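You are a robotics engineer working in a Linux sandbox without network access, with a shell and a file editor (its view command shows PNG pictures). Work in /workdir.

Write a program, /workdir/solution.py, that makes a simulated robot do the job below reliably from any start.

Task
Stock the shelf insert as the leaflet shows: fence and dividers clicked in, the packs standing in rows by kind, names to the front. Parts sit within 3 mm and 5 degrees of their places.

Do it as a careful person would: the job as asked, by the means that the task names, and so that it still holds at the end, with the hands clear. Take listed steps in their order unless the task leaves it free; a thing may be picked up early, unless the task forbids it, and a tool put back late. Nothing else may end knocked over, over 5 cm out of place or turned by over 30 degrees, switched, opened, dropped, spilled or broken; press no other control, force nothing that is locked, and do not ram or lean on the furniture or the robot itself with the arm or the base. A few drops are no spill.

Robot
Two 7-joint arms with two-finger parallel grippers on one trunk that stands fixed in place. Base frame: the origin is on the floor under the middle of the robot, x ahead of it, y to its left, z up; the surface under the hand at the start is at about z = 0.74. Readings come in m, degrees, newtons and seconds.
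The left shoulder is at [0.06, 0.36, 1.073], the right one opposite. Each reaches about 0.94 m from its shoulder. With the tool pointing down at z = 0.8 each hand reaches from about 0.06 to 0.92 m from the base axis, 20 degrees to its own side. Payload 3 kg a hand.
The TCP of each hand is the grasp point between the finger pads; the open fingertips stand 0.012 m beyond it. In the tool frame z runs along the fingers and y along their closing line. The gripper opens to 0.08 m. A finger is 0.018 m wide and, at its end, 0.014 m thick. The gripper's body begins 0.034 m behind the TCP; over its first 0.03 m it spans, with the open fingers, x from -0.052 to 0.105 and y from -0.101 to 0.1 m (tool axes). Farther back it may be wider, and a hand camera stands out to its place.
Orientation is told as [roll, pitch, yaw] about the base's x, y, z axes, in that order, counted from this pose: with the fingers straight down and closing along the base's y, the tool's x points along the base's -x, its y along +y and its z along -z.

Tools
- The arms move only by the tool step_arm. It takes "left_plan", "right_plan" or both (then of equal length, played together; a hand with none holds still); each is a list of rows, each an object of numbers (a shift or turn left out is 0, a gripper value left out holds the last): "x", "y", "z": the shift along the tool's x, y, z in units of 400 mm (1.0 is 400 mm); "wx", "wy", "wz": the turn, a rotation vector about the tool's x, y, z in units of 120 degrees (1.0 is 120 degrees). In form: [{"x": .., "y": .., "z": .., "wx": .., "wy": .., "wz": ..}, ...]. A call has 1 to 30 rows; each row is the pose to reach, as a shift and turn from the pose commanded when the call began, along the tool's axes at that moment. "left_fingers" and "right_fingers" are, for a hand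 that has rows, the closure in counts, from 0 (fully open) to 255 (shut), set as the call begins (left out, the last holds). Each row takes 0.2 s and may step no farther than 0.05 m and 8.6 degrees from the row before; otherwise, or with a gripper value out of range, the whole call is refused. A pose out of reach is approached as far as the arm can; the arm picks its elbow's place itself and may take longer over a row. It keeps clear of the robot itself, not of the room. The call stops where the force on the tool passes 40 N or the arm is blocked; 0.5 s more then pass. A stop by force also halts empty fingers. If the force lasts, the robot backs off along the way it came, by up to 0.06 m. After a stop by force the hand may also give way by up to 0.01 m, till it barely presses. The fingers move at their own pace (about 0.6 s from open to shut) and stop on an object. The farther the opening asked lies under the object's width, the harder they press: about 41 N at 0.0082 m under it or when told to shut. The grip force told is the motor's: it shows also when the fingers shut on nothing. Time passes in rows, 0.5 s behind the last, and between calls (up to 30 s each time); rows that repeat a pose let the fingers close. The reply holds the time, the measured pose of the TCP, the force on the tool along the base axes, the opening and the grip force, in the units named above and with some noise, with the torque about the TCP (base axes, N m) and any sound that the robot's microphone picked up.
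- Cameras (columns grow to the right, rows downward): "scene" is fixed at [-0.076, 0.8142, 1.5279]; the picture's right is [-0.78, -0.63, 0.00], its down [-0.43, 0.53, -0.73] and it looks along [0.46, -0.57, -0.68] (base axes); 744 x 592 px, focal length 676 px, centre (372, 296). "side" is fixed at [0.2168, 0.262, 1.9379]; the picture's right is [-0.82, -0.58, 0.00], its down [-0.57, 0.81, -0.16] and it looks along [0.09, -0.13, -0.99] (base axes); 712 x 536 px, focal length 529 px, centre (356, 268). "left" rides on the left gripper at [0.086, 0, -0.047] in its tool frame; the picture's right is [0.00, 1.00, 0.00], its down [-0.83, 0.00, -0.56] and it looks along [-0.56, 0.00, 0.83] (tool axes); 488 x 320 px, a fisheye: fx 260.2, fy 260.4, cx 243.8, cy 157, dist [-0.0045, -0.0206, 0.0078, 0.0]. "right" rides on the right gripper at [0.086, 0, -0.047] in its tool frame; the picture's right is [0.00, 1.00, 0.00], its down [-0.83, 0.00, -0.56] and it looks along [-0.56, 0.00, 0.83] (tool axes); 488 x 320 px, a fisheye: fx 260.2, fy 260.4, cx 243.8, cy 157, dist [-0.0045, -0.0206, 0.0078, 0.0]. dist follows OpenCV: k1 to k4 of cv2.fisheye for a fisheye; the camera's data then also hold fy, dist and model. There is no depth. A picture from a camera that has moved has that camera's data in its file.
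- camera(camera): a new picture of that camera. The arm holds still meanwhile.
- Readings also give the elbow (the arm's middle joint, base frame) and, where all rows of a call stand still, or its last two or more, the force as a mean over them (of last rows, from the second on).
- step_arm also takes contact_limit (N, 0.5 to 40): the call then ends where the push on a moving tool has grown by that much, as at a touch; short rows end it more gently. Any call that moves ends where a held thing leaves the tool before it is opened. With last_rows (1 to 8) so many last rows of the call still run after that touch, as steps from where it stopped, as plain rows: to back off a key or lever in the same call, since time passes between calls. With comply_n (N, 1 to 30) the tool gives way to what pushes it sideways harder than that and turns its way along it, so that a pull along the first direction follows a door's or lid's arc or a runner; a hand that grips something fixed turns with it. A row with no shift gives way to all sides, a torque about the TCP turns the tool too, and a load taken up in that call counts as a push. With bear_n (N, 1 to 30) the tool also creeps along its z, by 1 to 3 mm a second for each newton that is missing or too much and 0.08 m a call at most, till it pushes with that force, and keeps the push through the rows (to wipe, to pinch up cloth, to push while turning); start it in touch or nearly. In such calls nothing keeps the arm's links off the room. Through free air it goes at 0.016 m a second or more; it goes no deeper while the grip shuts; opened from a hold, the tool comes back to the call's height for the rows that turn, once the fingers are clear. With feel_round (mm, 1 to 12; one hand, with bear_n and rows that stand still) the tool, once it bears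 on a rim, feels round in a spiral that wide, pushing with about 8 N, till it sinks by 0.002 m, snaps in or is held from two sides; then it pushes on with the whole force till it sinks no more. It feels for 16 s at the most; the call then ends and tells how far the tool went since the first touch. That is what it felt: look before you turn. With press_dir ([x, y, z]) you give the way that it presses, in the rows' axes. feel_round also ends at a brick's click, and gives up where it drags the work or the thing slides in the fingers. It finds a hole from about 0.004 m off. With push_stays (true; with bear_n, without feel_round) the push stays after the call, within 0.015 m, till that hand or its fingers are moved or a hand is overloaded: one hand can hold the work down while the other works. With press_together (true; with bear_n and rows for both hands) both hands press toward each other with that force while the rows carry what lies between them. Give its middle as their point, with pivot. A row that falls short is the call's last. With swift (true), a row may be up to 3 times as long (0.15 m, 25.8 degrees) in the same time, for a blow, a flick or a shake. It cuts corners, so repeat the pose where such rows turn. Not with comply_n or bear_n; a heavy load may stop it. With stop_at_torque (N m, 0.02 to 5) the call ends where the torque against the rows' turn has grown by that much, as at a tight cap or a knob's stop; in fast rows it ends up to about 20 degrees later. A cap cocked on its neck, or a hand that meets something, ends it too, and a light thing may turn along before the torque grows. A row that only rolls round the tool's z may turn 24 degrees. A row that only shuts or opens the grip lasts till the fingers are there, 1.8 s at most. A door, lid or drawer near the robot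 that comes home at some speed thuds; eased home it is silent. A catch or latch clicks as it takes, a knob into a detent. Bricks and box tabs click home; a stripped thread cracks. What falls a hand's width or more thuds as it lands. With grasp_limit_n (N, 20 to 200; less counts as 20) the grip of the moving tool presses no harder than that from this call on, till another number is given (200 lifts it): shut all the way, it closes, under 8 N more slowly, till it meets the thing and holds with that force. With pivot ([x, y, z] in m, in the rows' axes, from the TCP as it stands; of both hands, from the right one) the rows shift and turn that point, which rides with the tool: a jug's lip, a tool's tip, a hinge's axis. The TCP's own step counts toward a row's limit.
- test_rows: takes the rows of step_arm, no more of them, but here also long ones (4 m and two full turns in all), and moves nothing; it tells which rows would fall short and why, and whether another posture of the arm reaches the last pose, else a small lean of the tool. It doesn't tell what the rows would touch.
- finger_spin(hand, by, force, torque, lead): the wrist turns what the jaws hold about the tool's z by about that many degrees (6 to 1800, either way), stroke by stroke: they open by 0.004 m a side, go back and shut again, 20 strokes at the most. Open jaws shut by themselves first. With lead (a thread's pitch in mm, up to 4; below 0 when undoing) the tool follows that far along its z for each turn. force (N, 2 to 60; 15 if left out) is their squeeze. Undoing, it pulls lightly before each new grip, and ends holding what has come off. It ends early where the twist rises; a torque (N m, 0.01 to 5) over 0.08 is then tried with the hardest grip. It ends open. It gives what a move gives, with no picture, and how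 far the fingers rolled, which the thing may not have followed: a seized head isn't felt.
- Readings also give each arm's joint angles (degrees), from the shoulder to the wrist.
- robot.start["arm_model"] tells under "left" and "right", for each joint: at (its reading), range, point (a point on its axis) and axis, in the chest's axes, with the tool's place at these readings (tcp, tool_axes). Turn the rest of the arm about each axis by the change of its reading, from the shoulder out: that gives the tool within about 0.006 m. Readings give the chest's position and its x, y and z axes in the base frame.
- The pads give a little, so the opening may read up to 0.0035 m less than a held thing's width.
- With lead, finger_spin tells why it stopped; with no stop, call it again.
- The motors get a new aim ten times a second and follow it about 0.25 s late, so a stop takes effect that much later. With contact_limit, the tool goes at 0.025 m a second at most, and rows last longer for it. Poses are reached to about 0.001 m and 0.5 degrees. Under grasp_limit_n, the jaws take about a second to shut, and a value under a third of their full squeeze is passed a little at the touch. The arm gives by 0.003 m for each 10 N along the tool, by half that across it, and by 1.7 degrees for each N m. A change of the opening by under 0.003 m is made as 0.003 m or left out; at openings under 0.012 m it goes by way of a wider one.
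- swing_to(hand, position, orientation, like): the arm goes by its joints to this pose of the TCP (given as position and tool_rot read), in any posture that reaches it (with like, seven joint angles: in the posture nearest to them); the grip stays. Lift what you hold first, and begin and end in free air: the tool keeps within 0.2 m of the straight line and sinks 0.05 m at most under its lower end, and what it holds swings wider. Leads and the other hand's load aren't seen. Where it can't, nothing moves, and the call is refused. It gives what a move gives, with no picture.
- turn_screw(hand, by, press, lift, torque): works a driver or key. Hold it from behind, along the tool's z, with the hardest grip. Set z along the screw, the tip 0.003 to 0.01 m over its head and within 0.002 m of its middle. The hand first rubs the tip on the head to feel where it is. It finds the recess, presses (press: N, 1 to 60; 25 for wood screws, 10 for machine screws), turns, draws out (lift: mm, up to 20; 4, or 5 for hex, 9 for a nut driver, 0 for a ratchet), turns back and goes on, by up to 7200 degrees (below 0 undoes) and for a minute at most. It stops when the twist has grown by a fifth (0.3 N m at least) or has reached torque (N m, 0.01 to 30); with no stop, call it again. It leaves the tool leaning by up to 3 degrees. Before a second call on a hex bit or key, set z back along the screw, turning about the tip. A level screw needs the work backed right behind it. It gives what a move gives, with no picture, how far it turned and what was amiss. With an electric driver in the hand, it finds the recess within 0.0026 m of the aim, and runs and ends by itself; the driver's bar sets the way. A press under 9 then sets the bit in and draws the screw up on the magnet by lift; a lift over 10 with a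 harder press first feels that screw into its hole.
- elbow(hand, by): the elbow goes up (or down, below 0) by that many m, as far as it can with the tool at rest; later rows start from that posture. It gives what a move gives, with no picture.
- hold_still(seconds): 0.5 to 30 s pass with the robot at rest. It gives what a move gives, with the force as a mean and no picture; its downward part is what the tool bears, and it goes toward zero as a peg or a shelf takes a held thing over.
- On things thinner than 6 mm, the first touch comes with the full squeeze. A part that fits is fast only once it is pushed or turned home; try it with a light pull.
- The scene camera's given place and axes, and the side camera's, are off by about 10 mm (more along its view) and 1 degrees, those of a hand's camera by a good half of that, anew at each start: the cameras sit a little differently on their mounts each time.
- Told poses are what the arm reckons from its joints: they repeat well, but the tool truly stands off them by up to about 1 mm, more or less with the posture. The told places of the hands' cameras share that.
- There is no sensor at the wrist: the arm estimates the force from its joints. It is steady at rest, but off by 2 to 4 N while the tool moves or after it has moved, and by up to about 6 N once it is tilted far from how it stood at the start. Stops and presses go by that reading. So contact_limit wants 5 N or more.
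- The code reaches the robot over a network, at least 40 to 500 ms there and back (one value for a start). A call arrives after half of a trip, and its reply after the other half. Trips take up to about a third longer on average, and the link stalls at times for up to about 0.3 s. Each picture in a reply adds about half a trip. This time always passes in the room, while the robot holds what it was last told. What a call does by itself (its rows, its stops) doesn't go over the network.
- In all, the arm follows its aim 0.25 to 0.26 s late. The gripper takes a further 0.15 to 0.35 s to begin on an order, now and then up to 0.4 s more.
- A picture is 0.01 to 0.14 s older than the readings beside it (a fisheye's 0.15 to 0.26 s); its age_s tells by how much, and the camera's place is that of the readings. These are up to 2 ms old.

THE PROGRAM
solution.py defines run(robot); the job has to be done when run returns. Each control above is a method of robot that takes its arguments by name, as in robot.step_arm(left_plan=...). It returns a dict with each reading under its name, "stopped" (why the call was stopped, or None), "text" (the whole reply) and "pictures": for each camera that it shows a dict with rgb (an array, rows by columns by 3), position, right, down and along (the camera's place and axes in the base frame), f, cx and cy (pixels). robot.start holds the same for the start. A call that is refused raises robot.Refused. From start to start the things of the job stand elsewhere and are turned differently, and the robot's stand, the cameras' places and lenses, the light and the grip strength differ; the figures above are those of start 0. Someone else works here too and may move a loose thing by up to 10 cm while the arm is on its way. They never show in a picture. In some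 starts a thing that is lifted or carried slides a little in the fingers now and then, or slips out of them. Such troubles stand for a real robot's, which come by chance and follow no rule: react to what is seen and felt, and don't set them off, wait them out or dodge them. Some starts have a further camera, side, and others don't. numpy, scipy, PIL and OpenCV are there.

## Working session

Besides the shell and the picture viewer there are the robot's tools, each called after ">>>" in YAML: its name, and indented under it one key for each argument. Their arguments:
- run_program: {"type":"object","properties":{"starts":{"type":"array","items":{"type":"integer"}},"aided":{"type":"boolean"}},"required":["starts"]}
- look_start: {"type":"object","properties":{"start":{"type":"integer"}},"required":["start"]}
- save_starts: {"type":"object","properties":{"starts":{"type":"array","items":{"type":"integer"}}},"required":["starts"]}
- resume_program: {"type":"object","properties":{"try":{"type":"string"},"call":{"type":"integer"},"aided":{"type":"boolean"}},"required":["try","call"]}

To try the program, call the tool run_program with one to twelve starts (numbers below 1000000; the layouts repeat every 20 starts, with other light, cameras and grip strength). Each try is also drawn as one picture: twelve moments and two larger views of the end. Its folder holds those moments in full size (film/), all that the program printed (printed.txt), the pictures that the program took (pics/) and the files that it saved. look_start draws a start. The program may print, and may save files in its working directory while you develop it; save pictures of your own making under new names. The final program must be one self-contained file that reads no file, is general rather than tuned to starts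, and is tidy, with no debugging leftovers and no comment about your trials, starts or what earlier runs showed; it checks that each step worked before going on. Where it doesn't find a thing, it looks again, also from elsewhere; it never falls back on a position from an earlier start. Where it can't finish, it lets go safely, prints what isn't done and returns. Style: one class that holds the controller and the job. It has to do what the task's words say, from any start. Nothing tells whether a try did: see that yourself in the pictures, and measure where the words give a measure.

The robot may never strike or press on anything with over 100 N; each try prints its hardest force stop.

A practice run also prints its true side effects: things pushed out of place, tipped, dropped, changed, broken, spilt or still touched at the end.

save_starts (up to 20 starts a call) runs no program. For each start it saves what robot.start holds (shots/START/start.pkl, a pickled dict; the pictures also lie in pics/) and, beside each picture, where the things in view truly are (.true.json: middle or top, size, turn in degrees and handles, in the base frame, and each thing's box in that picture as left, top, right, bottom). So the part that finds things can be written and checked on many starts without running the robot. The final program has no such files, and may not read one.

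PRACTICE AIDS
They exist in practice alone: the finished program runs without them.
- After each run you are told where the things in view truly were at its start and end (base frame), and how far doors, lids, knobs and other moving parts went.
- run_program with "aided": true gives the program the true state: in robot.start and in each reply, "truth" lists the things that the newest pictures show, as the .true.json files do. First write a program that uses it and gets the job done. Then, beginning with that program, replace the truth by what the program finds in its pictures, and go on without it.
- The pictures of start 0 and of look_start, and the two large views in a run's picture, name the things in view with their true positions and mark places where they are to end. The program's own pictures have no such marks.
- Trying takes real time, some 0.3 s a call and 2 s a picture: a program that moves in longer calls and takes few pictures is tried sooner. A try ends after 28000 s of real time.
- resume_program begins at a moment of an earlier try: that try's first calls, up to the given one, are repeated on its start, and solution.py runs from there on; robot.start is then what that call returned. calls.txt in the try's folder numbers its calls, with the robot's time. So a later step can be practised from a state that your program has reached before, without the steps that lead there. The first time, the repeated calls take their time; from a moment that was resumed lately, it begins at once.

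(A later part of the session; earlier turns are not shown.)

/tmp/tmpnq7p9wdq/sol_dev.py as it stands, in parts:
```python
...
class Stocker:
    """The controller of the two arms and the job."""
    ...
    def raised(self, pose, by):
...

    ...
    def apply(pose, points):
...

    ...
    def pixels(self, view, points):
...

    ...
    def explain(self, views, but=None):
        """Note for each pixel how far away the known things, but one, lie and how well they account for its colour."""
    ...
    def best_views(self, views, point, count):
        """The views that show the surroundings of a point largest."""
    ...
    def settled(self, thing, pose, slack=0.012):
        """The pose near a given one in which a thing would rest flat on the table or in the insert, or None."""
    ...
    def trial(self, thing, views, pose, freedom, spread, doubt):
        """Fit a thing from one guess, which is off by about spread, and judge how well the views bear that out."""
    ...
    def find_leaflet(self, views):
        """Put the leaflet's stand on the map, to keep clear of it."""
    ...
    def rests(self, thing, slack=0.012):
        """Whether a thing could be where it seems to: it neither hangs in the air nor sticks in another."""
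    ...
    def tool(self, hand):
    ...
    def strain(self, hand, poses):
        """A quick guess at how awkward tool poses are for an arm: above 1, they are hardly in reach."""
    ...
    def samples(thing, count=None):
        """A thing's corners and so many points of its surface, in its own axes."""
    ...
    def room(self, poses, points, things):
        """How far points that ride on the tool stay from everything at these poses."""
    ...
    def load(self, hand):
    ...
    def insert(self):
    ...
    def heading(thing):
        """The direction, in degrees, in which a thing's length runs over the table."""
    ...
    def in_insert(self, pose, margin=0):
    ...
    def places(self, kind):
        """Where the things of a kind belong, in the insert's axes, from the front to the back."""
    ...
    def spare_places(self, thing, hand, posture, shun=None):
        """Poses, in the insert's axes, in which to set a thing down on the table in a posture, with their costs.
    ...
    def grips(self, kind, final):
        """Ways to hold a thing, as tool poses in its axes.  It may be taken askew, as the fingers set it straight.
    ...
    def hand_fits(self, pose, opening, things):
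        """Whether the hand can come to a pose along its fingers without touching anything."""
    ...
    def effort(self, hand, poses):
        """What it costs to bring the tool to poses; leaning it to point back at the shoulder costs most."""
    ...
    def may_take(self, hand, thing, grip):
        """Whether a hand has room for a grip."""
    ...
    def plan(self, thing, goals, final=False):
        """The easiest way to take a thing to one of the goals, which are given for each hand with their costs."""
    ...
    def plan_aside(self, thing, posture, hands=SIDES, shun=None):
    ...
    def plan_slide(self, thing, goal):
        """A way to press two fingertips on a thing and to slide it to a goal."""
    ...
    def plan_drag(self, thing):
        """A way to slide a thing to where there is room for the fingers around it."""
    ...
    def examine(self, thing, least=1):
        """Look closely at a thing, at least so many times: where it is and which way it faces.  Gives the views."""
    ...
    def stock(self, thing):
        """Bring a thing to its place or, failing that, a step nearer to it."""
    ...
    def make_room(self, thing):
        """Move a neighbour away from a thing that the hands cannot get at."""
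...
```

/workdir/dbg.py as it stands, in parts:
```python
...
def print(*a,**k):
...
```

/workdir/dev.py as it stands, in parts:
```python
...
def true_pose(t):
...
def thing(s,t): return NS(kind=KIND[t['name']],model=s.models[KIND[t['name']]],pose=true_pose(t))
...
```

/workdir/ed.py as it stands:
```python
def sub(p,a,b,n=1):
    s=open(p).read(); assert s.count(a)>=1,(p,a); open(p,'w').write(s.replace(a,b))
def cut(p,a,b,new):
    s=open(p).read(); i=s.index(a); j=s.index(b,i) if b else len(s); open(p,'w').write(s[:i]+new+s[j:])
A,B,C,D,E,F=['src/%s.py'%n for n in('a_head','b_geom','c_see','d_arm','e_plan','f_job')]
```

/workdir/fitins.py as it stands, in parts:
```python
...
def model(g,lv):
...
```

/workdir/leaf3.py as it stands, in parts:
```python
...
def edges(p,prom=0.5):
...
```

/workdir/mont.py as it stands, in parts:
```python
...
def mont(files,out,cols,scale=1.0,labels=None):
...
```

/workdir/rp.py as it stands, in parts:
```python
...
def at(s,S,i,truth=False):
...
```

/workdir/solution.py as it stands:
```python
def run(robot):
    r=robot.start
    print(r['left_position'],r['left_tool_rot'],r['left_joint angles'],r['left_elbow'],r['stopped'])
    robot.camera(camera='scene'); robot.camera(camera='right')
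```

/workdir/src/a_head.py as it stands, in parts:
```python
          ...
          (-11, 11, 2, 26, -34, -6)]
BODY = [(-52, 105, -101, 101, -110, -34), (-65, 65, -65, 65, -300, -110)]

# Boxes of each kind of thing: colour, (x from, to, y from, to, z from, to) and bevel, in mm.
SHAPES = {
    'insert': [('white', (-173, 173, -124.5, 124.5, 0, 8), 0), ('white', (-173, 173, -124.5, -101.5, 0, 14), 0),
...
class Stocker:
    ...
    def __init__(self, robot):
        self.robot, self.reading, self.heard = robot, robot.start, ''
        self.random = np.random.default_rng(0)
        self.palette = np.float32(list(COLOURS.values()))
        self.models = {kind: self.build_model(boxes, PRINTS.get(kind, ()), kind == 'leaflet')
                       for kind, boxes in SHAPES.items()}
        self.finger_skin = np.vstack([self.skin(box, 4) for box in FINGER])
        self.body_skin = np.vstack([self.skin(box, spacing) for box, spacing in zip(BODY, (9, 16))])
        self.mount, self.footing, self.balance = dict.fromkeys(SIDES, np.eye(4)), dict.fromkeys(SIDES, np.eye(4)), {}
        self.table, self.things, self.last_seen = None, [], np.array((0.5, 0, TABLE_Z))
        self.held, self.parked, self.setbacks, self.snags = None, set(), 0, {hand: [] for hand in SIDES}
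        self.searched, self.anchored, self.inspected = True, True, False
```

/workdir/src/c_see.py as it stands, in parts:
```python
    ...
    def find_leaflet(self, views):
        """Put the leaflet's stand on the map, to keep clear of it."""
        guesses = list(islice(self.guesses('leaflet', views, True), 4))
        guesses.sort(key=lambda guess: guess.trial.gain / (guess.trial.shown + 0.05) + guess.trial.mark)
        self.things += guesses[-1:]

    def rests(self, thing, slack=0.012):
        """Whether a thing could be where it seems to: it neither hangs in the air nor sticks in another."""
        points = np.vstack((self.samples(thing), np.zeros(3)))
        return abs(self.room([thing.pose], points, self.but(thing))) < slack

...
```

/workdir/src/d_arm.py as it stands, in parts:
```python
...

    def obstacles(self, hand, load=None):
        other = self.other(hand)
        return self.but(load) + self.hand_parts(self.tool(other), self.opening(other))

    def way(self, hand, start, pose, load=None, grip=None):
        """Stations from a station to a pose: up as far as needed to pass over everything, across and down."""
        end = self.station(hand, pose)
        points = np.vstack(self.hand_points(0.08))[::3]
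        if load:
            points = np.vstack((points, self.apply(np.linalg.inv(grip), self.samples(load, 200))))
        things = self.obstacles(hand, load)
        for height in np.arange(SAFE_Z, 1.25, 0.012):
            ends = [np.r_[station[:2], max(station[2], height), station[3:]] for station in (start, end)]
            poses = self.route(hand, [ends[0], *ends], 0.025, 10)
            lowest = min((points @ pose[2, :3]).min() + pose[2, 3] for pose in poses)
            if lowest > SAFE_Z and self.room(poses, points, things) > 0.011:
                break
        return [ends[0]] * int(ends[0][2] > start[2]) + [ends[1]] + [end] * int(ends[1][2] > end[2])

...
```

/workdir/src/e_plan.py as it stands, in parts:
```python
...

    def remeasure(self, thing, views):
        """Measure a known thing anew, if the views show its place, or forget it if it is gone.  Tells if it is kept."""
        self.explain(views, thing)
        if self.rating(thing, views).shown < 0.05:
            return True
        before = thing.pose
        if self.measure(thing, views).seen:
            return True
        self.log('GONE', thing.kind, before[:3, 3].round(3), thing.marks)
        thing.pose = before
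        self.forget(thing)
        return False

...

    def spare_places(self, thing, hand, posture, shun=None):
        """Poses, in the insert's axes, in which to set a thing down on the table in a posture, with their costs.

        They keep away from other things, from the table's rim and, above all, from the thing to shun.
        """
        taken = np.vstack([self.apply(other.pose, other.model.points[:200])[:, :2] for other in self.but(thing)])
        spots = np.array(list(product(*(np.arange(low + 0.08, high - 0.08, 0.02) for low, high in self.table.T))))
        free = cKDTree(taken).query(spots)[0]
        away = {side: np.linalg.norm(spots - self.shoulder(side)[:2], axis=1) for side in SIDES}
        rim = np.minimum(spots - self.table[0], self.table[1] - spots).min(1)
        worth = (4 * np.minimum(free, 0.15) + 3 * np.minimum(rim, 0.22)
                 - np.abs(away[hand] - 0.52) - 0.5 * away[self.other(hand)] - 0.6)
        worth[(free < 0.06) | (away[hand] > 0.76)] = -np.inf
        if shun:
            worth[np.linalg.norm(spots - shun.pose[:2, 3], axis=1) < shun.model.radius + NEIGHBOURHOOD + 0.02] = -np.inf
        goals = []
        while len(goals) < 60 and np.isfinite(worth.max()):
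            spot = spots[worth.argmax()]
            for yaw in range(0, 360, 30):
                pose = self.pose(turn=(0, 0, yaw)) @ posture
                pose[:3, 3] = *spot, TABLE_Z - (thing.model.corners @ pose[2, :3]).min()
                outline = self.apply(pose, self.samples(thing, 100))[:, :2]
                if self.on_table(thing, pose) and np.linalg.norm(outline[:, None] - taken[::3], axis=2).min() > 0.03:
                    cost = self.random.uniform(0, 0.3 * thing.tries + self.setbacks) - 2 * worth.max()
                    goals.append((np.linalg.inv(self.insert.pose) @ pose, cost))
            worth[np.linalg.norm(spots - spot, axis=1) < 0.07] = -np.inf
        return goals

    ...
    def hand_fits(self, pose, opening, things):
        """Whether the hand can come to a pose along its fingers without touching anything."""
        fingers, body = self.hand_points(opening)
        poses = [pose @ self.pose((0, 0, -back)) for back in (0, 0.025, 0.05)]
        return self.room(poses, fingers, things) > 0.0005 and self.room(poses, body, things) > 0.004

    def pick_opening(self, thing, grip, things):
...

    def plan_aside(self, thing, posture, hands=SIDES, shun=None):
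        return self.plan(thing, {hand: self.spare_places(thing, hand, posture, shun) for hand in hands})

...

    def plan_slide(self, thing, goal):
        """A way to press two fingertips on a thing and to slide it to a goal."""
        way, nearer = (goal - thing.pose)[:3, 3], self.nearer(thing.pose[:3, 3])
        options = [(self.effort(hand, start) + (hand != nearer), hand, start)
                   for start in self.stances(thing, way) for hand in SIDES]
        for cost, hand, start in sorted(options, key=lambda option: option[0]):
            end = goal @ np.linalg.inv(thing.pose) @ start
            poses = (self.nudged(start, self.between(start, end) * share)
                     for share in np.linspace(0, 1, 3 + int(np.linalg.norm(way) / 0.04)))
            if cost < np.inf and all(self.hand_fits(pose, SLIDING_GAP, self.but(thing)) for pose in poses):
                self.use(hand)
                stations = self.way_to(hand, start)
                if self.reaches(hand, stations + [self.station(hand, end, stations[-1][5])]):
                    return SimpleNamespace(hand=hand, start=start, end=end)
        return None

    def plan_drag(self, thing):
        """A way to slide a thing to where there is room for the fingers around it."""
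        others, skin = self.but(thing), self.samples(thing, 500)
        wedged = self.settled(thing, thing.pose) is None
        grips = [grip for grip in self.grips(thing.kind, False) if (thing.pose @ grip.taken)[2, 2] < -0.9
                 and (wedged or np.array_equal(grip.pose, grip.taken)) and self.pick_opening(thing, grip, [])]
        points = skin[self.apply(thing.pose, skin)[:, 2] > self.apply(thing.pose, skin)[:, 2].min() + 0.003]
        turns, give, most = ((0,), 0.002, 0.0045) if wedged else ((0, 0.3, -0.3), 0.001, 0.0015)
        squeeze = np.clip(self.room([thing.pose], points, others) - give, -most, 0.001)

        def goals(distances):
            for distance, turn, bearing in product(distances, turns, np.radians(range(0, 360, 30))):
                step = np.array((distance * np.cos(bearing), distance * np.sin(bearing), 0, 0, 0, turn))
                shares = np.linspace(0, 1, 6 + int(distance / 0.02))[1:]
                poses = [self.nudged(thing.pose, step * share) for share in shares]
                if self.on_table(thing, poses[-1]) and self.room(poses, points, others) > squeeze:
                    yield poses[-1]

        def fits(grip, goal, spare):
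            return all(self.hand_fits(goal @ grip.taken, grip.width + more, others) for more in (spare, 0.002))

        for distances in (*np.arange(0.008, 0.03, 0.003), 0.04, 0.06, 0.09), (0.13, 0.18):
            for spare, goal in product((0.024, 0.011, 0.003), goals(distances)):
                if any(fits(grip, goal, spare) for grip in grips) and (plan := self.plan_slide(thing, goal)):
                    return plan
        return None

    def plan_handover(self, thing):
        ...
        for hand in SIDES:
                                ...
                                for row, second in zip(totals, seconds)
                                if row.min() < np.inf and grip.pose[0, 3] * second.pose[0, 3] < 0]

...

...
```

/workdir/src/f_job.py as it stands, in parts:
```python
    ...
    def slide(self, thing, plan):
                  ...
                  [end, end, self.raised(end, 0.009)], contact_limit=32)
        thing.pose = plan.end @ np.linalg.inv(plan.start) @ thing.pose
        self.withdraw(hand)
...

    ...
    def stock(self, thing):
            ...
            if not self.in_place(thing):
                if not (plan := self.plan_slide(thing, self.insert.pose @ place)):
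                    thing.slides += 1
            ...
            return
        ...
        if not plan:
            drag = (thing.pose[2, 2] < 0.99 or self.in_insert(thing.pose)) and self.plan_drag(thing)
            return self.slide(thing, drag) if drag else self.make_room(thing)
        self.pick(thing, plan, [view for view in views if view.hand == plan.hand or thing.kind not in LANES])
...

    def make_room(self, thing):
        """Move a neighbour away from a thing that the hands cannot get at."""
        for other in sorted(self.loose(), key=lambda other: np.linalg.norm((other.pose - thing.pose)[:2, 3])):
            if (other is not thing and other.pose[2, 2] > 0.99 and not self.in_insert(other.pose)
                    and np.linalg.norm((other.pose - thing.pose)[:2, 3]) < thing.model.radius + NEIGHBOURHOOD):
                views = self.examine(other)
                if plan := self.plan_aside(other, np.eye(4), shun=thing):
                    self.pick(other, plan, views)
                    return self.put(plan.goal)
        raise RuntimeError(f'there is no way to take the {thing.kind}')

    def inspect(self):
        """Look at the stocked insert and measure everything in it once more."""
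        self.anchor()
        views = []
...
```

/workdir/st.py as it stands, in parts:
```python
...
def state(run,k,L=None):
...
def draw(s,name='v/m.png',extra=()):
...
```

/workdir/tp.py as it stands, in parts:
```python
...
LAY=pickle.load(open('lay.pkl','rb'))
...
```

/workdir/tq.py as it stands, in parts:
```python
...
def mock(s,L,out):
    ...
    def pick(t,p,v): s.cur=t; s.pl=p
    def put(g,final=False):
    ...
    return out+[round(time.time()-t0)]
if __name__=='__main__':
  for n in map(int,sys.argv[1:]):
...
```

```bash
cd /workdir && python - <<'E'
from ed import *
sub(A,"""BODY = [(-52, 105, -101, 101, -110, -34), (-65, 65, -65, 65, -300, -110)]
""","""BODY = [(-52, 105, -101, 101, -110, -34), (-65, 65, -65, 65, -300, -110)]
# The room that wrist and forearm may take up below a tool that leans far; here x points downward.
WRIST = [(65, 185, -70, 70, -400, -235), (65, 135, -125, 125, -400, -150)]
""")
sub(A,"""        self.mount, self.footing, self.balance =""","""        self.wrist_skin = np.vstack([self.skin(box, 20) for box in WRIST])
        self.mount, self.footing, self.balance =""")
sub(D,'''    def obstacles(self, hand, load=None):''','''    def wrist_fits(self, poses, things):
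        """Whether wrist and forearm stay clear of everything at tool poses, even if they hang below the tool."""
        hanging = [pose @ self.pose(turn=(0, 0, np.degrees(np.arctan2(-pose[2, 1], -pose[2, 0]))))
                   for pose in poses if pose[2, 2] > -0.8]
        return not hanging or self.room(hanging, self.wrist_skin, things) > 0.003

    def obstacles(self, hand, load=None):''')
sub(D,"""            if lowest > SAFE_Z and self.room(poses, points, things) > 0.011:""","""            if lowest > SAFE_Z and self.room(poses, points, things) > 0.011 and self.wrist_fits(poses, self.but(load)):""")
sub(E,"""        return self.room(poses, fingers, things) > 0.0005 and self.room(poses, body, things) > 0.004
""","""        return (self.room(poses, fingers, things) > 0.0005 and self.room(poses, body, things) > 0.004
                and self.wrist_fits(poses, things))
""")
sub(E,"""    def spare_places(self, thing, hand, posture, shun=None):""","""    def spare_places(self, thing, hand, posture, shun=()):""")
sub(E,"""from the table's rim and, above all, from the thing to shun.""","""from the table's rim and from the circles to shun: middles and radii.""")
sub(E,"""        if shun:
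            worth[np.linalg.norm(spots - shun.pose[:2, 3], axis=1) < shun.model.radius + NEIGHBOURHOOD + 0.02] = -np.inf
""","""        for middle, radius in shun:
            worth[np.linalg.norm(spots - middle, axis=1) < radius + 0.02] = -np.inf
""")
sub(E,"hands=SIDES, shun=None)","hands=SIDES, shun=())")
sub(E,"return SimpleNamespace(hand=hand, start=start, end=end)","return SimpleNamespace(hand=hand, start=start, end=end, goal=goal)")
sub(F,"thing.pose = plan.end @ np.linalg.inv(plan.start) @ thing.pose","thing.pose = plan.goal")
sub(E,'''    def plan_slide(self, thing, goal):
        """A way to press two fingertips on a thing and to slide it to a goal."""''','''    def plan_slide(self, thing, goal, others):
        """A way to press two fingertips on a thing and to slide it, among others, to a goal."""''')
sub(E,"SLIDING_GAP, self.but(thing)) for pose in poses","SLIDING_GAP, others) for pose in poses")
sub(E,'''    def plan_drag(self, thing):
        """A way to slide a thing to where there is room for the fingers around it."""
        others, skin = self.but(thing), self.samples(thing, 500)
        wedged = self.settled(thing, thing.pose) is None
''','''    def plan_drag(self, thing, others):
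        """A way to slide a thing to where there is room among others for the fingers around it."""
        if thing.pose[2, 2] > 0.99 and not self.in_insert(thing.pose):
            return None
        skin, wedged = self.samples(thing, 500), self.settled(thing, thing.pose) is None
''')
sub(E,"(plan := self.plan_slide(thing, goal))","(plan := self.plan_slide(thing, goal, others))")
sub(F,"self.plan_slide(thing, self.insert.pose @ place))","self.plan_slide(thing, self.insert.pose @ place, self.but(thing)))")
sub(F,"""            drag = (thing.pose[2, 2] < 0.99 or self.in_insert(thing.pose)) and self.plan_drag(thing)
""","""            drag = self.plan_drag(thing, self.but(thing))
""")
cut(F,"    def make_room(self, thing):","        raise RuntimeError(f'there is no way to take",'''    def make_room(self, thing):
        """Move a neighbour away from a thing that the hands cannot get at, or from where it could be dragged to."""
        def movable(other):
            return other.kind in STEPS and other.pose[2, 2] > 0.99 and not self.in_insert(other.pose)

        drag = self.plan_drag(thing, [other for other in self.but(thing) if not movable(other)])
        middle, radius = (drag.goal if drag else thing.pose)[:2, 3], thing.model.radius + NEIGHBOURHOOD
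        for other in sorted(filter(movable, self.but(thing)), key=lambda other: np.hypot(*other.pose[:2, 3] - middle)):
            if np.hypot(*other.pose[:2, 3] - middle) < radius:
                views = self.examine(other)
                if plan := self.plan_aside(other, np.eye(4), shun=[(middle, radius)]):
                    self.pick(other, plan, views)
                    return self.put(plan.goal)
''')
E
cat > s7.py <<'E'
from st import *
from tq import mock
import re
from multiprocessing import Pool
RUN={}
for f in sorted(glob.glob('runs/02[0-7]*/states.pkl')):
    RUN[int(f.split('start')[1].split('/')[0])%20]=f.split('/')[1]
def one(a):
    n,kind,seed=a; L=[]; s,c,cs=state(RUN[n],1,L); rng=np.random.default_rng(seed+n*100)
    s.things=[t for t in s.things]
    for k in M.STEPS[:M.STEPS.index(kind)]:
        for t,p in zip([t for t in s.things if t.kind==k],s.places(k)): t.pose=s.insert.pose@p; t.clicked=k in M.BLADES
    ts=[t for t in s.things if t.kind==kind]
    if not ts: return a,'none',[]
    t=ts[rng.integers(len(ts))]; p0=t.pose
    for _ in range(300):
        roll=rng.choice((-1,1))*(101 if kind=='fence' else 97 if kind=='divider' else 90)
        p=s.pose(p0[:3,3]+np.r_[rng.normal(size=2)*.025,0],(roll,0,s.heading(type(t)(pose=p0))+rng.normal()*(5 if kind in M.BLADES else 25)))
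        p[2,3]+=.74-s.apply(p,t.model.corners)[:,2].min()
        if s.room([s.raised(p,.002)],s.samples(t,800),s.but(t))>.001: break
    else: return a,'noplace',[]
    t.pose=p; out=[]; mock(s,L,out); t0=time.time(); res='FAIL'
    for k in range(9):
        try: s.stock(t)
        except RuntimeError as e: out.append(str(e)); break
        if t.pose[2,2]>.99: res='ok'; break
    return a,res,[o.split()[0]+(o[o.index('['):] if o.startswith('drag') else '') for o in out],round(time.time()-t0)
if __name__=='__main__':
    print(sorted(RUN))
    jobs=[(n,sys.argv[1],k) for k in range(int(sys.argv[2]),int(sys.argv[3])) for n in sorted(RUN)]
    with Pool(2) as p:
        for r in p.imap(one,jobs): print(*r,flush=True)
E
cat > s6.py <<'E'
from st import *
from tq import mock
L=[]; s,c,cs=state('027_start2034',3,L); out=[]; mock(s,L,out); t=next(t for t in s.things if t.kind=='fence'); t0=time.time()
for k in range(8):
    s.stock(t)
    if t.pose[2,2]>.99: break
print(*out,time.time()-t0,sep='\n')
E
export OMP_NUM_THREADS=1; timeout 200 python s6.py; timeout 360 python s7.py fence 0 1
```

```text
aside divider [ 0.47 -0.21]>[0.49 0.47] up=1
aside day [ 0.48 -0.28]>[ 0.67 -0.55] up=1
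aside liner [ 0.63 -0.4 ]>[ 0.33 -0.61] up=1
aside day [ 0.49 -0.37]>[ 0.49 -0.61] up=1
drag fence [  0. -13.   0.]
handover fence ('right', np.float64(6.71), 0, 0.006, 0.0053)
115.3670711517334
[0, 1, 2, 3, 4, 5, 6, 7, 8, 9, 10, 11, 12, 13, 14, 15, 16, 17, 18, 19]
(0, 'fence', 0) ok ['handover'] 4
(1, 'fence', 0) ok ['drag[ -1.21   0.7  -30.  ]', 'handover'] 11
(2, 'fence', 0) ok ['drag[ 2.  0. -0.]', 'drag[-0.   0.8  0. ]', 'drag[-0.   0.8  0. ]', 'drag[0.  0.8 0. ]', 'drag[0.  0.8 0. ]', 'drag[0.  0.8 0. ]', 'drag[0.4  0.69 0.  ]', 'handover'] 117
(3, 'fence', 0) ok ['drag[-0.4   0.69  0.  ]', 'handover'] 10
(4, 'fence', 0) FAIL ['aside', 'aside', 'there'] 71
(5, 'fence', 0) ok ['handover'] 4
(6, 'fence', 0) ok ['handover'] 3
(7, 'fence', 0) ok ['drag[ -1.47   0.85 -30.  ]', 'handover'] 14
(8, 'fence', 0) ok ['handover'] 4
(9, 'fence', 0) ok ['handover'] 4
(10, 'fence', 0) ok ['drag[  2.6  -0.  -30. ]', 'handover'] 19
(11, 'fence', 0) ok ['drag[-2.9  0.   0. ]', 'handover'] 16
(12, 'fence', 0) ok ['handover'] 4
(13, 'fence', 0) ok ['handover'] 4
(14, 'fence', 0) ok ['aside', 'aside', 'aside', 'drag[ 0. 18. -0.]', 'handover'] 87
(15, 'fence', 0) ok ['handover'] 5
(16, 'fence', 0) ok ['handover'] 3
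(17, 'fence', 0) ok ['handover'] 4
(18, 'fence', 0) ok ['drag[2.3 0.  0. ]', 'handover'] 7
(19, 'fence', 0) ok ['drag[-1.1 -0.  -0. ]', 'handover'] 20
```

```bash
cd /workdir && python - <<'E'
from ed import *
sub(E,"grip.pose[0, 3] * second.pose[0, 3] < 0]","grip.pose[0, 3] * second.pose[0, 3] < 1e-6]")
E
cat > s8.py <<'E'
import s7,sys
from st import *
from mont import mont
keep={}
_m=s7.mock
def mk(s,L,out): keep['s']=s; keep['L']=L; _m(s,L,out)
s7.mock=mk
a=(int(sys.argv[1]),sys.argv[2],int(sys.argv[3])); print(s7.one(a)); s=keep['s']; draw(s,f'v/d{a[0]}.png')
for t in s.things:
    if t.kind in('leaflet','insert',a[1]): print(t.kind,t.pose[:3,3],round(s.heading(t)),t.pose[:3,2])
print([l[:3] for l in keep['L']][-12:])
E
export OMP_NUM_THREADS=1; (timeout 200 python s8.py 2 fence 0 > /tmp/a.txt 2>&1 &) ; timeout 200 python s8.py 4 fence 0; cat /tmp/a.txt
```

```text
((4, 'fence', 0), 'FAIL', ['aside', 'aside', 'there'], 74)Traceback (most recent call last):
  File "/workdir/s8.py", line 8, in <module>
    a=(int(sys.argv[1]),sys.argv[2],int(sys.argv[3])); print(s7.one(a)); s=keep['s']; draw(s,f'v/d{a[0]}.png')
                                                                                      ~~~~^^^^^^^^^^^^^^^^^^^^
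  File "/workdir/st.py", line 12, in draw
    c=s.apply(t.pose,t.model.corners); cv2.polylines(im,[cv2.convexHull(P(c))],True,(0,0,0) if t in s.things else (0,0,255),1)
                                                                                               ^^^^^^^^^^^^^
ValueError: The truth value of an array with more than one element is ambiguous. Use a.any() or a.all()
```

View /workdir/v/d4.png

```text
The path /workdir/v/d4.png does not exist. Please provide a valid path.
```

```bash
cd /workdir && sed -i 's/if t in s.things else/if any(t is o for o in s.things) else/' st.py; export OMP_NUM_THREADS=1; (timeout 200 python s8.py 2 fence 0 > /tmp/a.txt 2>&1 &) ; timeout 200 python s8.py 4 fence 0; cat /tmp/a.txt
```

```text
((4, 'fence', 0), 'FAIL', ['aside', 'aside', 'there'], 94)
insert [ 0.53 -0.05  0.74] -90 [0. 0. 1.]
leaflet [ 0.84 -0.13  0.87] -79 [0. 0. 1.]
fence [0.7  0.01 0.75] 86 [ 0.98 -0.06 -0.19]
[('no handover', 0), ('no plan', False, 1518), ('no plan', False, 9840), ('plan', 'left', np.float64(-0.07)), ('==', 'fence', array([0.7 , 0.01, 0.75])), ('no plan', True, 0), ('no plan', False, 0), ('no plan', True, 0), ('no plan', False, 0), ('no handover', 0), ('no plan', False, 1206), ('no plan', False, 9840)]
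((2, 'fence', 0), 'ok', ['drag[ 2.  0. -0.]', 'drag[-0.   0.8  0. ]', 'drag[-0.   0.8  0. ]', 'drag[0.  0.8 0. ]', 'drag[0.  0.8 0. ]', 'drag[0.  0.8 0. ]', 'drag[0.4  0.69 0.  ]', 'handover'], 140)
Traceback (most recent call last):
  File "/workdir/s8.py", line 8, in <module>
    a=(int(sys.argv[1]),sys.argv[2],int(sys.argv[3])); print(s7.one(a)); s=keep['s']; draw(s,f'v/d{a[0]}.png')
                                                                                      ~~~~^^^^^^^^^^^^^^^^^^^^
  File "/workdir/st.py", line 12, in draw
    c=s.apply(t.pose,t.model.corners); cv2.polylines(im,[cv2.convexHull(P(c))],True,(0,0,0) if any(t is o for o in s.things) else (0,0,255),1)
                                                                                               ^^^^^^^^^^^^^
ValueError: The truth value of an array with more than one element is ambiguous. Use a.any() or a.all()
```

View /workdir/v/d4.png

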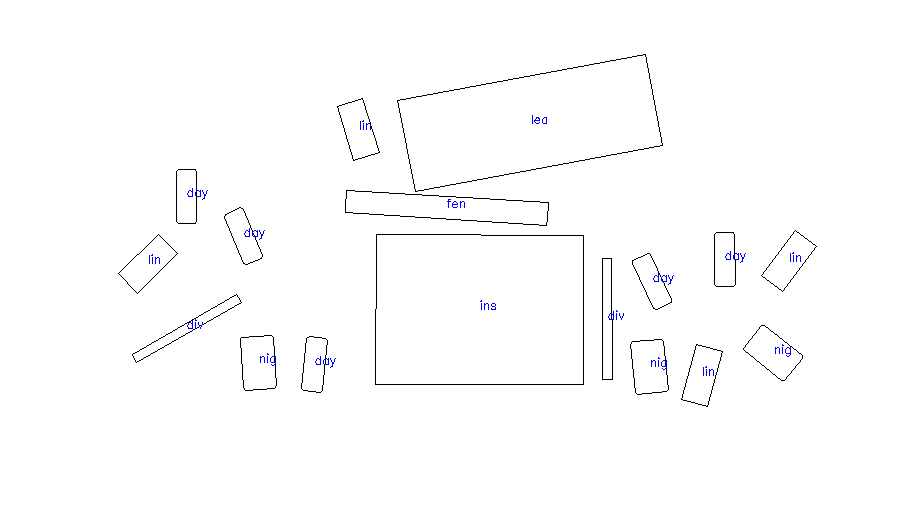

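```bash
cd /workdir && cat > s9.py <<'E'
from st import *
import s7
print(s7.RUN[4]); print([(x['name'],x['centre'],x['yaw']) for x in LAY[4] if 'liner' in x['name'] or 'leaf' in x['name']])
L=[]; s,c,cs=state(s7.RUN[4],1,L)
print([(t.kind,t.pose[:3,3]) for t in s.things if t.kind in('liner','leaflet')])
t=max((t for t in s.things if t.kind=='liner'),key=lambda t:t.pose[0,3])
print(s.plan_aside(t,np.eye(4)) and L[-1]); 
s.wrist_fits=lambda *a:True; print(s.plan_aside(t,np.eye(4)) and L[-1])
E
OMP_NUM_THREADS=1 python s9.py; grep -A4 -E "^== liner \[0.8" runs/0*_start*4/log.txt runs/0*_start*04/log.txt 2>/dev/null | grep -E "==|plan" | cut -c1-170 | tail -8
```

```text
023_start204
[('slim liner carton', [0.424, -0.42, 0.774], 165.0), ('slim liner carton', [0.611, 0.503, 0.774], -46.0), ('slim liner carton', [0.615, -0.565, 0.774], 143.0), ('slim liner carton', [0.834, 0.152, 0.774], -163.0)]
[('leaflet', array([ 0.84, -0.13,  0.87])), ('liner', array([0.61, 0.5 , 0.77])), ('liner', array([0.83, 0.15, 0.77])), ('liner', array([ 0.61, -0.56,  0.77])), ('liner', array([ 0.42, -0.42,  0.77]))]
None
None
runs/016_start64/log.txt-no plan True 28
runs/016_start64/log.txt-no plan False 1944
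runs/016_start64/log.txt:== liner [0.833 0.153 0.774] 997 pic 129
runs/016_start64/log.txt-no plan True 28
runs/016_start64/log.txt-no plan False 1944
runs/018_start84/log.txt:== liner [0.832 0.153 0.774] 997.4 pic 115
runs/018_start84/log.txt-no plan True 48
runs/018_start84/log.txt-plan left 2.18 36 0.045 0.026 [0.024 0 0.02] [0.08 -0.26 -0.96] [(0 0 -1) (0.576 0.278 0.794)]
```

```bash
cd /workdir && cat > s9.py <<'E'
from st import *
import s7,re
for f in sorted(glob.glob('runs/0*/states.pkl')):
    n=int(f.split('start')[1].split('/')[0])
    if n%20!=4 or len(pickle.load(open(f,'rb')))<2: continue
    L=[]
    try: s,c,cs=state(f.split('/')[1],1,L)
    except Exception as e: print(f,e); continue
    t=max((t for t in s.things if t.kind=='liner'),key=lambda t:t.pose[0,3]); lf=next(t for t in s.things if t.kind=='leaflet')
    s.things=[x for x in s.things if x is t or x.kind in('insert','leaflet')]
    ok=[g for g in s.grips('liner',False) if s.effort('left',t.pose@g.taken)<np.inf and s.may_take('left',t,g)]
    print(f,lf.pose[:2,3].round(4).tolist(),round(s.heading(lf),1),t.pose[:2,3].round(4).tolist(),len(ok),[((t.pose@g.taken)[:3,2],g.depth,g.pose[0,3].round(3),g.openings['left'].round(3),s.strain('left',t.pose@g.taken).round(2)) for g in ok[:3]])
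    p=s.plan_aside(t,np.eye(4)); print('   ',L[-1])
E
OMP_NUM_THREADS=1 python s9.py; grep -n "Trouble" runs/025_start1004/printed.txt | head -12; grep -n "leaflet\|wedge" src/b_geom.py
```

```text
runs/018_start84/states.pkl [0.8505, -0.163] -79.4 [0.8323, 0.1533] 64 [(array([ 0.08, -0.26, -0.96]), 0.026, np.float64(0.0), np.float64(0.063), np.float64(0.9)), (array([ 0.08, -0.26, -0.96]), 0.018, np.float64(0.0), np.float64(0.063), np.float64(0.9)), (array([ 0.08, -0.26, -0.96]), 0.012, np.float64(0.0), np.float64(0.063), np.float64(0.89))]
    ('plan', 'left', np.float64(1.91), 0, np.float64(0.045), 0.026, array([-0.02,  0.  ,  0.02]), array([ 0.29, -0.06, -0.96]), array([[ 0.  ,  0.26, -0.97],
       [ 0.56,  0.3 ,  0.79]]))
runs/023_start204/states.pkl [0.845, -0.1339] -79.3 [0.8337, 0.1527] 0 []
    ('no plan', False, 9840)
1:Trouble: the day slipped out of the fingers.
2:Trouble: the day slipped out of the fingers.
3:Trouble: the day slipped out of the fingers.
4:Trouble: the day slipped out of the fingers.
5:Trouble: the left arm fell short.
6:Trouble: the liner slipped out of the fingers.
51:    def build_model(self, boxes, prints, wedge):
60:            points = points[(points[:, 1] > 0) | (points[:, 2] < 0)] if wedge else points
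```

```bash
cd /workdir && cat > s10.py <<'E'
from st import *
import collections
D=collections.defaultdict(list)
for f in sorted(glob.glob('runs/02[0-7]*/states.pkl')):
    n=int(f.split('start')[1].split('/')[0]); st=pickle.load(open(f,'rb'))
    if len(st)<2: continue
    T=pickle.loads(st[sorted(st)[1]])['things']; lf=[t for t in T if t.kind=='leaflet']
    if lf: D[n%20].append((f[5:].split('/')[0],lf[0].pose))
for n in sorted(D):
    tr=[true_pose(x)@Stocker.pose((0,0,0)) for x in LAY[n] if 'leaf' in x['name']]
    ref=tr[0] if tr else min((p for _,p in D[n]),key=lambda p:sum(np.linalg.norm((p-q)[:2,3]) for _,q in D[n]))
    print(n,'T' if tr else '-',*[f"{r[1:3]}/{r[9:]}:{tuple(np.round((np.linalg.inv(ref)@p)[:2,3]*1000).astype(int).tolist())}" for r,p in D[n]])
E
OMP_NUM_THREADS=1 python s10.py | sed 's/, /,/g'
```

```text
0 T 24/320:(-2,2)
1 T 22/121:(-4,2) 23/201:(2,5) 26/5021:(-2,4)
2 - 20/102:(2,0) 23/202:(2,-1) 26/1002:(-1,0) 27/2022:(0,0)
3 - 22/123:(-1,1) 23/203:(1,2) 24/323:(0,0)
4 - 23/204:(0,0)
5 T 20/105:(0,2) 23/205:(1,3) 24/325:(-1,1) 27/2025:(-2,4)
6 - 22/126:(3,1) 23/206:(3,0) 24/326:(0,-2) 26/5026:(0,0)
7 T 22/127:(2,2) 23/207:(0,2) 26/1007:(2,3) 27/2027:(0,2)
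8 T 20/108:(1,3) 23/208:(0,1) 24/328:(1,1)
9 - 22/129:(0,0) 24/309:(-1,3)
10 T 20/110:(0,0) 23/210:(-2,1) 27/2030:(-5,4)
11 T 20/111:(0,3) 23/211:(0,2)
12 T 22/132:(0,1) 24/312:(1,1) 26/5012:(2,2) 27/2032:(0,2)
13 - 20/113:(1,-1) 24/313:(0,0) 26/5013:(-2,-1) 27/2033:(1,1)
14 T 22/134:(-2,1) 23/214:(-3,2) 26/5014:(-3,0) 27/2034:(-1,1)
15 T 22/135:(-2,2) 23/215:(-1,2) 26/5015:(-1,2) 27/2035:(-2,2)
16 T 22/136:(-1,4) 24/316:(-5,5) 26/5016:(-2,5) 27/2036:(-4,2)
17 T 22/137:(-2,4) 24/317:(-2,1) 26/5017:(0,3) 27/2037:(-2,3)
18 - 22/138:(0,0) 24/318:(-4,1) 26/5018:(0,1) 27/2038:(0,0)
19 - 22/139:(0,0) 24/319:(-1,0) 26/5019:(3,-2) 27/2039:(4,-2)
```

```bash
cd /workdir && cat > s11.py <<'E'
from rp import *
s,S=load('023_start204'); V=[at(s,S,i) for i in range(30)]; at(s,S,31)
lf=next(t for t in s.things if t.kind=='leaflet'); p0=lf.pose; s.things=[s.insert]; s.explain(V)
near=s.best_views(V,p0[:3,3],6); ims=[]
for d in (-.045,-.03,-.015,0,.015,.03,.045):
    f=s.trial(lf,near,p0@s.pose((d,0,0)),M.LEVEL,0,0); print(d,(np.linalg.inv(p0)@f.pose)[:2,3].round(3),round(f.mark,2),round(f.gain/f.shown,3))
for v in near[:4]:
    im=v.rgb.clip(0,255).astype('u1')[...,::-1].copy()
    for p,c in((p0,(0,255,0)),(s.pose((.8505,-.163,.873),(0,0,-79.4)),(0,0,255))):
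        for q in s.pixels(v,s.apply(p,lf.model.edges[::3,:3])): cv2.circle(im,tuple(np.int32(q)),0,c,-1)
    ims.append(im)
mont(ims,'v/m.png',2)
E
OMP_NUM_THREADS=1 python s11.py; tail -3 runs/023_start204/log.txt | cut -c1-100; grep -A3 "^== liner \[0.83" runs/023_start204/log.txt | cut -c1-150 | head
```

```text
-0.045 [-0.044  0.001] 0.61 0.515
-0.03 [-0.039  0.001] 0.59 0.529
-0.015 [-0.019  0.001] 0.54 0.569
0 [0.001 0.001] 0.56 0.627
0.015 [0.02  0.001] 0.61 0.695
0.03 [0.031 0.001] 0.9 0.743
0.045 [0.04  0.001] 0.63 0.742
PUT night (0.77 0.86 0.34 0.41 0.76 0 0.9) [0.0014 0.3061] err[0.6 0.5 0.5 -0.3] TRUE[-0.4 0.8 -0.5 
CAP
end 3224 295 1016
```

View /workdir/v/m.png

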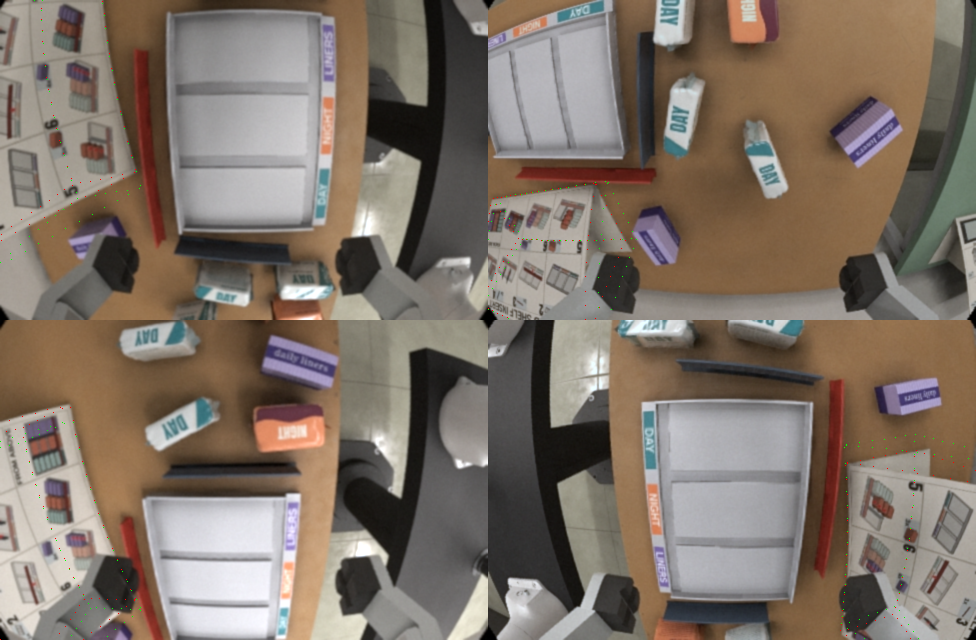

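```bash
cd /workdir && python - <<'E'
from ed import *
cut(C,"""        guesses = list(islice(self.guesses('leaflet', views, True), 4))""","    def rests(",'''        def worth(trial):
            return trial.gain / (trial.shown + 0.05) + trial.mark

        guesses = islice(self.guesses('leaflet', views, True), 4)
        if leaflet := max(guesses, key=lambda guess: worth(guess.trial), default=None):
            starts = [leaflet.pose @ self.pose((shift, 0, 0)) for shift in np.arange(-0.06, 0.061, 0.01)]
            near = self.best_views(views, leaflet.pose[:3, 3], 6)
            leaflet.pose = max((self.trial(leaflet, near, start, LEVEL, 0, 0) for start in starts), key=worth).pose
            self.things.append(leaflet)

''')
sub(E,"""            return all(self.hand_fits(goal @ grip.taken, grip.width + more, others) for more in (spare, 0.002))
""","""            widest = max(grip.width + spare, min(grip.width + 0.011, 0.08))
            return all(self.hand_fits(goal @ grip.taken, opening, others) for opening in (widest, grip.width + 0.002))
""")
sub(E,"""        if thing.pose[2, 2] > 0.99 and not self.in_insert(thing.pose):
            return None
""","""        if self.stands_outside(thing) and thing.tries < 4:
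            return None
""")
sub(E,"""    def remeasure(self, thing, views):""","""    def stands_outside(self, thing):
        return thing.kind in STEPS and thing.pose[2, 2] > 0.99 and not self.in_insert(thing.pose)

    def remeasure(self, thing, views):""")
cut(F,"        def movable(other):","            if np.hypot(*other.pose[:2, 3] - middle) < radius:",'''        drag = self.plan_drag(thing, [other for other in self.but(thing) if not self.stands_outside(other)])
        middle, radius = (drag.goal if drag else thing.pose)[:2, 3], thing.model.radius + NEIGHBOURHOOD
        movable = filter(self.stands_outside, self.but(thing))
        for other in sorted(movable, key=lambda other: np.hypot(*other.pose[:2, 3] - middle)):
''')
sub(E,'''        """A way to slide a thing to where there is room among others for the fingers around it."""
''','''        """A way to slide a thing to where the fingers have room around it; for one that stands, a last resort."""
''')
E
cat > s12.py <<'E'
from rp import *
for run in sys.argv[1:]:
    s,S=load(run); V=[at(s,S,i) for i in range(30)]; at(s,S,31)
    p0=next(t for t in s.things if t.kind=='leaflet').pose; s.things=[s.insert]
    for seed in (1,2):
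        s.random=np.random.default_rng(seed); s.things=s.things[:1]; t0=time.time(); s.find_leaflet(V); print(run,(np.linalg.inv(p0)@s.things[1].pose)[:2,3].round(3),round(time.time()-t0))
E
export OMP_NUM_THREADS=1; python s12.py 023_start204 027_start2030 027_start2034 027_start2036 | paste -sd' '; sed -i "s/RUN={}/RUN={}/; s/^def one(a):/RUN[4]='018_start84'\ndef one(a):/" s7.py; timeout 420 python s7.py fence 0 2 | grep -v "ok \['handover'\]" | cut -c1-170
```

```text
023_start204 [0.03 0.  ] 4 023_start204 [0.03 0.  ] 4 027_start2030 [ 0.003 -0.   ] 4 027_start2030 [ 0.003 -0.   ] 3 027_start2034 [ 0. -0.] 3 027_start2034 [ 0. -0.] 4 027_start2036 [0.001 0.   ] 4 027_start2036 [0.001 0.001] 3
[0, 1, 2, 3, 4, 5, 6, 7, 8, 9, 10, 11, 12, 13, 14, 15, 16, 17, 18, 19]
(1, 'fence', 0) ok ['drag[ -1.21   0.7  -30.  ]', 'handover'] 11
(2, 'fence', 0) ok ['aside', 'aside', 'drag[  2.    -3.46 -30.  ]', 'handover'] 45
(3, 'fence', 0) ok ['drag[-0.4   0.69  0.  ]', 'handover'] 10
(4, 'fence', 0) ok ['aside', 'aside', 'drag[ 0.   1.1 30. ]', 'handover'] 39
(7, 'fence', 0) ok ['drag[ -1.47   0.85 -30.  ]', 'handover'] 13
(10, 'fence', 0) ok ['drag[  2.6  -0.  -30. ]', 'handover'] 17
(11, 'fence', 0) ok ['drag[-2.9  0.   0. ]', 'handover'] 14
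(14, 'fence', 0) ok ['aside', 'aside', 'aside', 'drag[ 0. 18. -0.]', 'handover'] 82
(18, 'fence', 0) ok ['drag[2.3 0.  0. ]', 'handover'] 7
(19, 'fence', 0) ok ['drag[-1.1 -0.  -0. ]', 'handover'] 17
(2, 'fence', 1) ok ['drag[0.  0.8 0. ]', 'handover'] 8
(4, 'fence', 1) ok ['drag[-1.4 -0.  -0. ]', 'handover'] 11
(5, 'fence', 1) ok ['drag[-2.9  0.   0. ]', 'handover'] 16
(7, 'fence', 1) ok ['drag[-0.4   0.69  0.  ]', 'handover'] 8
(9, 'fence', 1) ok ['drag[ -2.3   0.  -30. ]', 'handover'] 21
(11, 'fence', 1) ok ['drag[-0.4   0.69  0.  ]', 'handover'] 7
(13, 'fence', 1) ok ['drag[ 0. 13.  0.]', 'handover'] 18
(14, 'fence', 1) ok ['aside', 'drag[-2.6  0.   0. ]', 'handover'] 35
(15, 'fence', 1) ok ['drag[-2.3  0.   0. ]', 'handover'] 13
(17, 'fence', 1) ok ['drag[-4.  0. 30.]', 'handover'] 26
```

```bash
cd /workdir; ls; wc -l src/*; cat mkfinal.py; cat mk.sh
```

```text
an1.py
an2.py
an3.py
an4.py
b1.py
b2.py
b2s.py
b3.py
b3s.py
b5.py
b6.py
base.py
cal1.py
dbg.py
dev.py
dev_027.py
e1.py
e2.py
e3.py
e4.py
ed.py
ends
ev.py
ev2.py
ex1.py
ex2.py
ex3.py
ex4.py
ex5.py
ex6.py
faces.py
fe.py
fitins.py
k1.py
k2.py
k3.py
kin.py
lay.pkl
lay.py
lay2.py
leaf.py
leaf2.py
leaf3.py
lg.sh
mk.sh
mkfinal.py
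mont.py
o0
o1
ortho.py
pics
q1.py
q2.py
q3.py
q4.py
r1.py
r2.py
r3.py
r4.py
r5.py
r6.py
r7.py
rp.py
runs
s1.py
s10.py
s11.py
s12.py
s2.py
s3.py
s4.py
s5.py
s6.py
s7.py
s8.py
s9.py
shots
sl.py
sm.sh
solution.py
src
src_018
src_022
src_024
src_025
src_v1
st.py
start0
t1.py
t10.py
t2.py
t3.py
t4.py
t5.py
t6.py
t7.py
t8.py
t9.py
tab.py
tp.py
tq.py
tr.py
v
vis0.py
xa.py
xb.py
xc.py
xd.py
xe.py
xf.py
xi.py
xj.py
   146 src/a_head.py
   184 src/b_geom.py
   485 src/c_see.py
   269 src/d_arm.py
   418 src/e_plan.py
   364 src/f_job.py
  1866 total
import glob,re,sys
src=''.join(open(f).read() for f in sorted(glob.glob('/workdir/src/*.py')))
out=''.join(l for l in src.splitlines(True) if not re.match(r'\s*self\.log2?\(',l)).rstrip()+'\n'
assert not re.search(r'self\.log|truth|marks =.*found|self\.n\b',out)
open(sys.argv[1] if len(sys.argv)>1 else '/workdir/solution.py','w').write(out)
#!/bin/bash
cd /workdir; cat src/*.py dbg.py $1 > solution.py; python -c "import solution"
```

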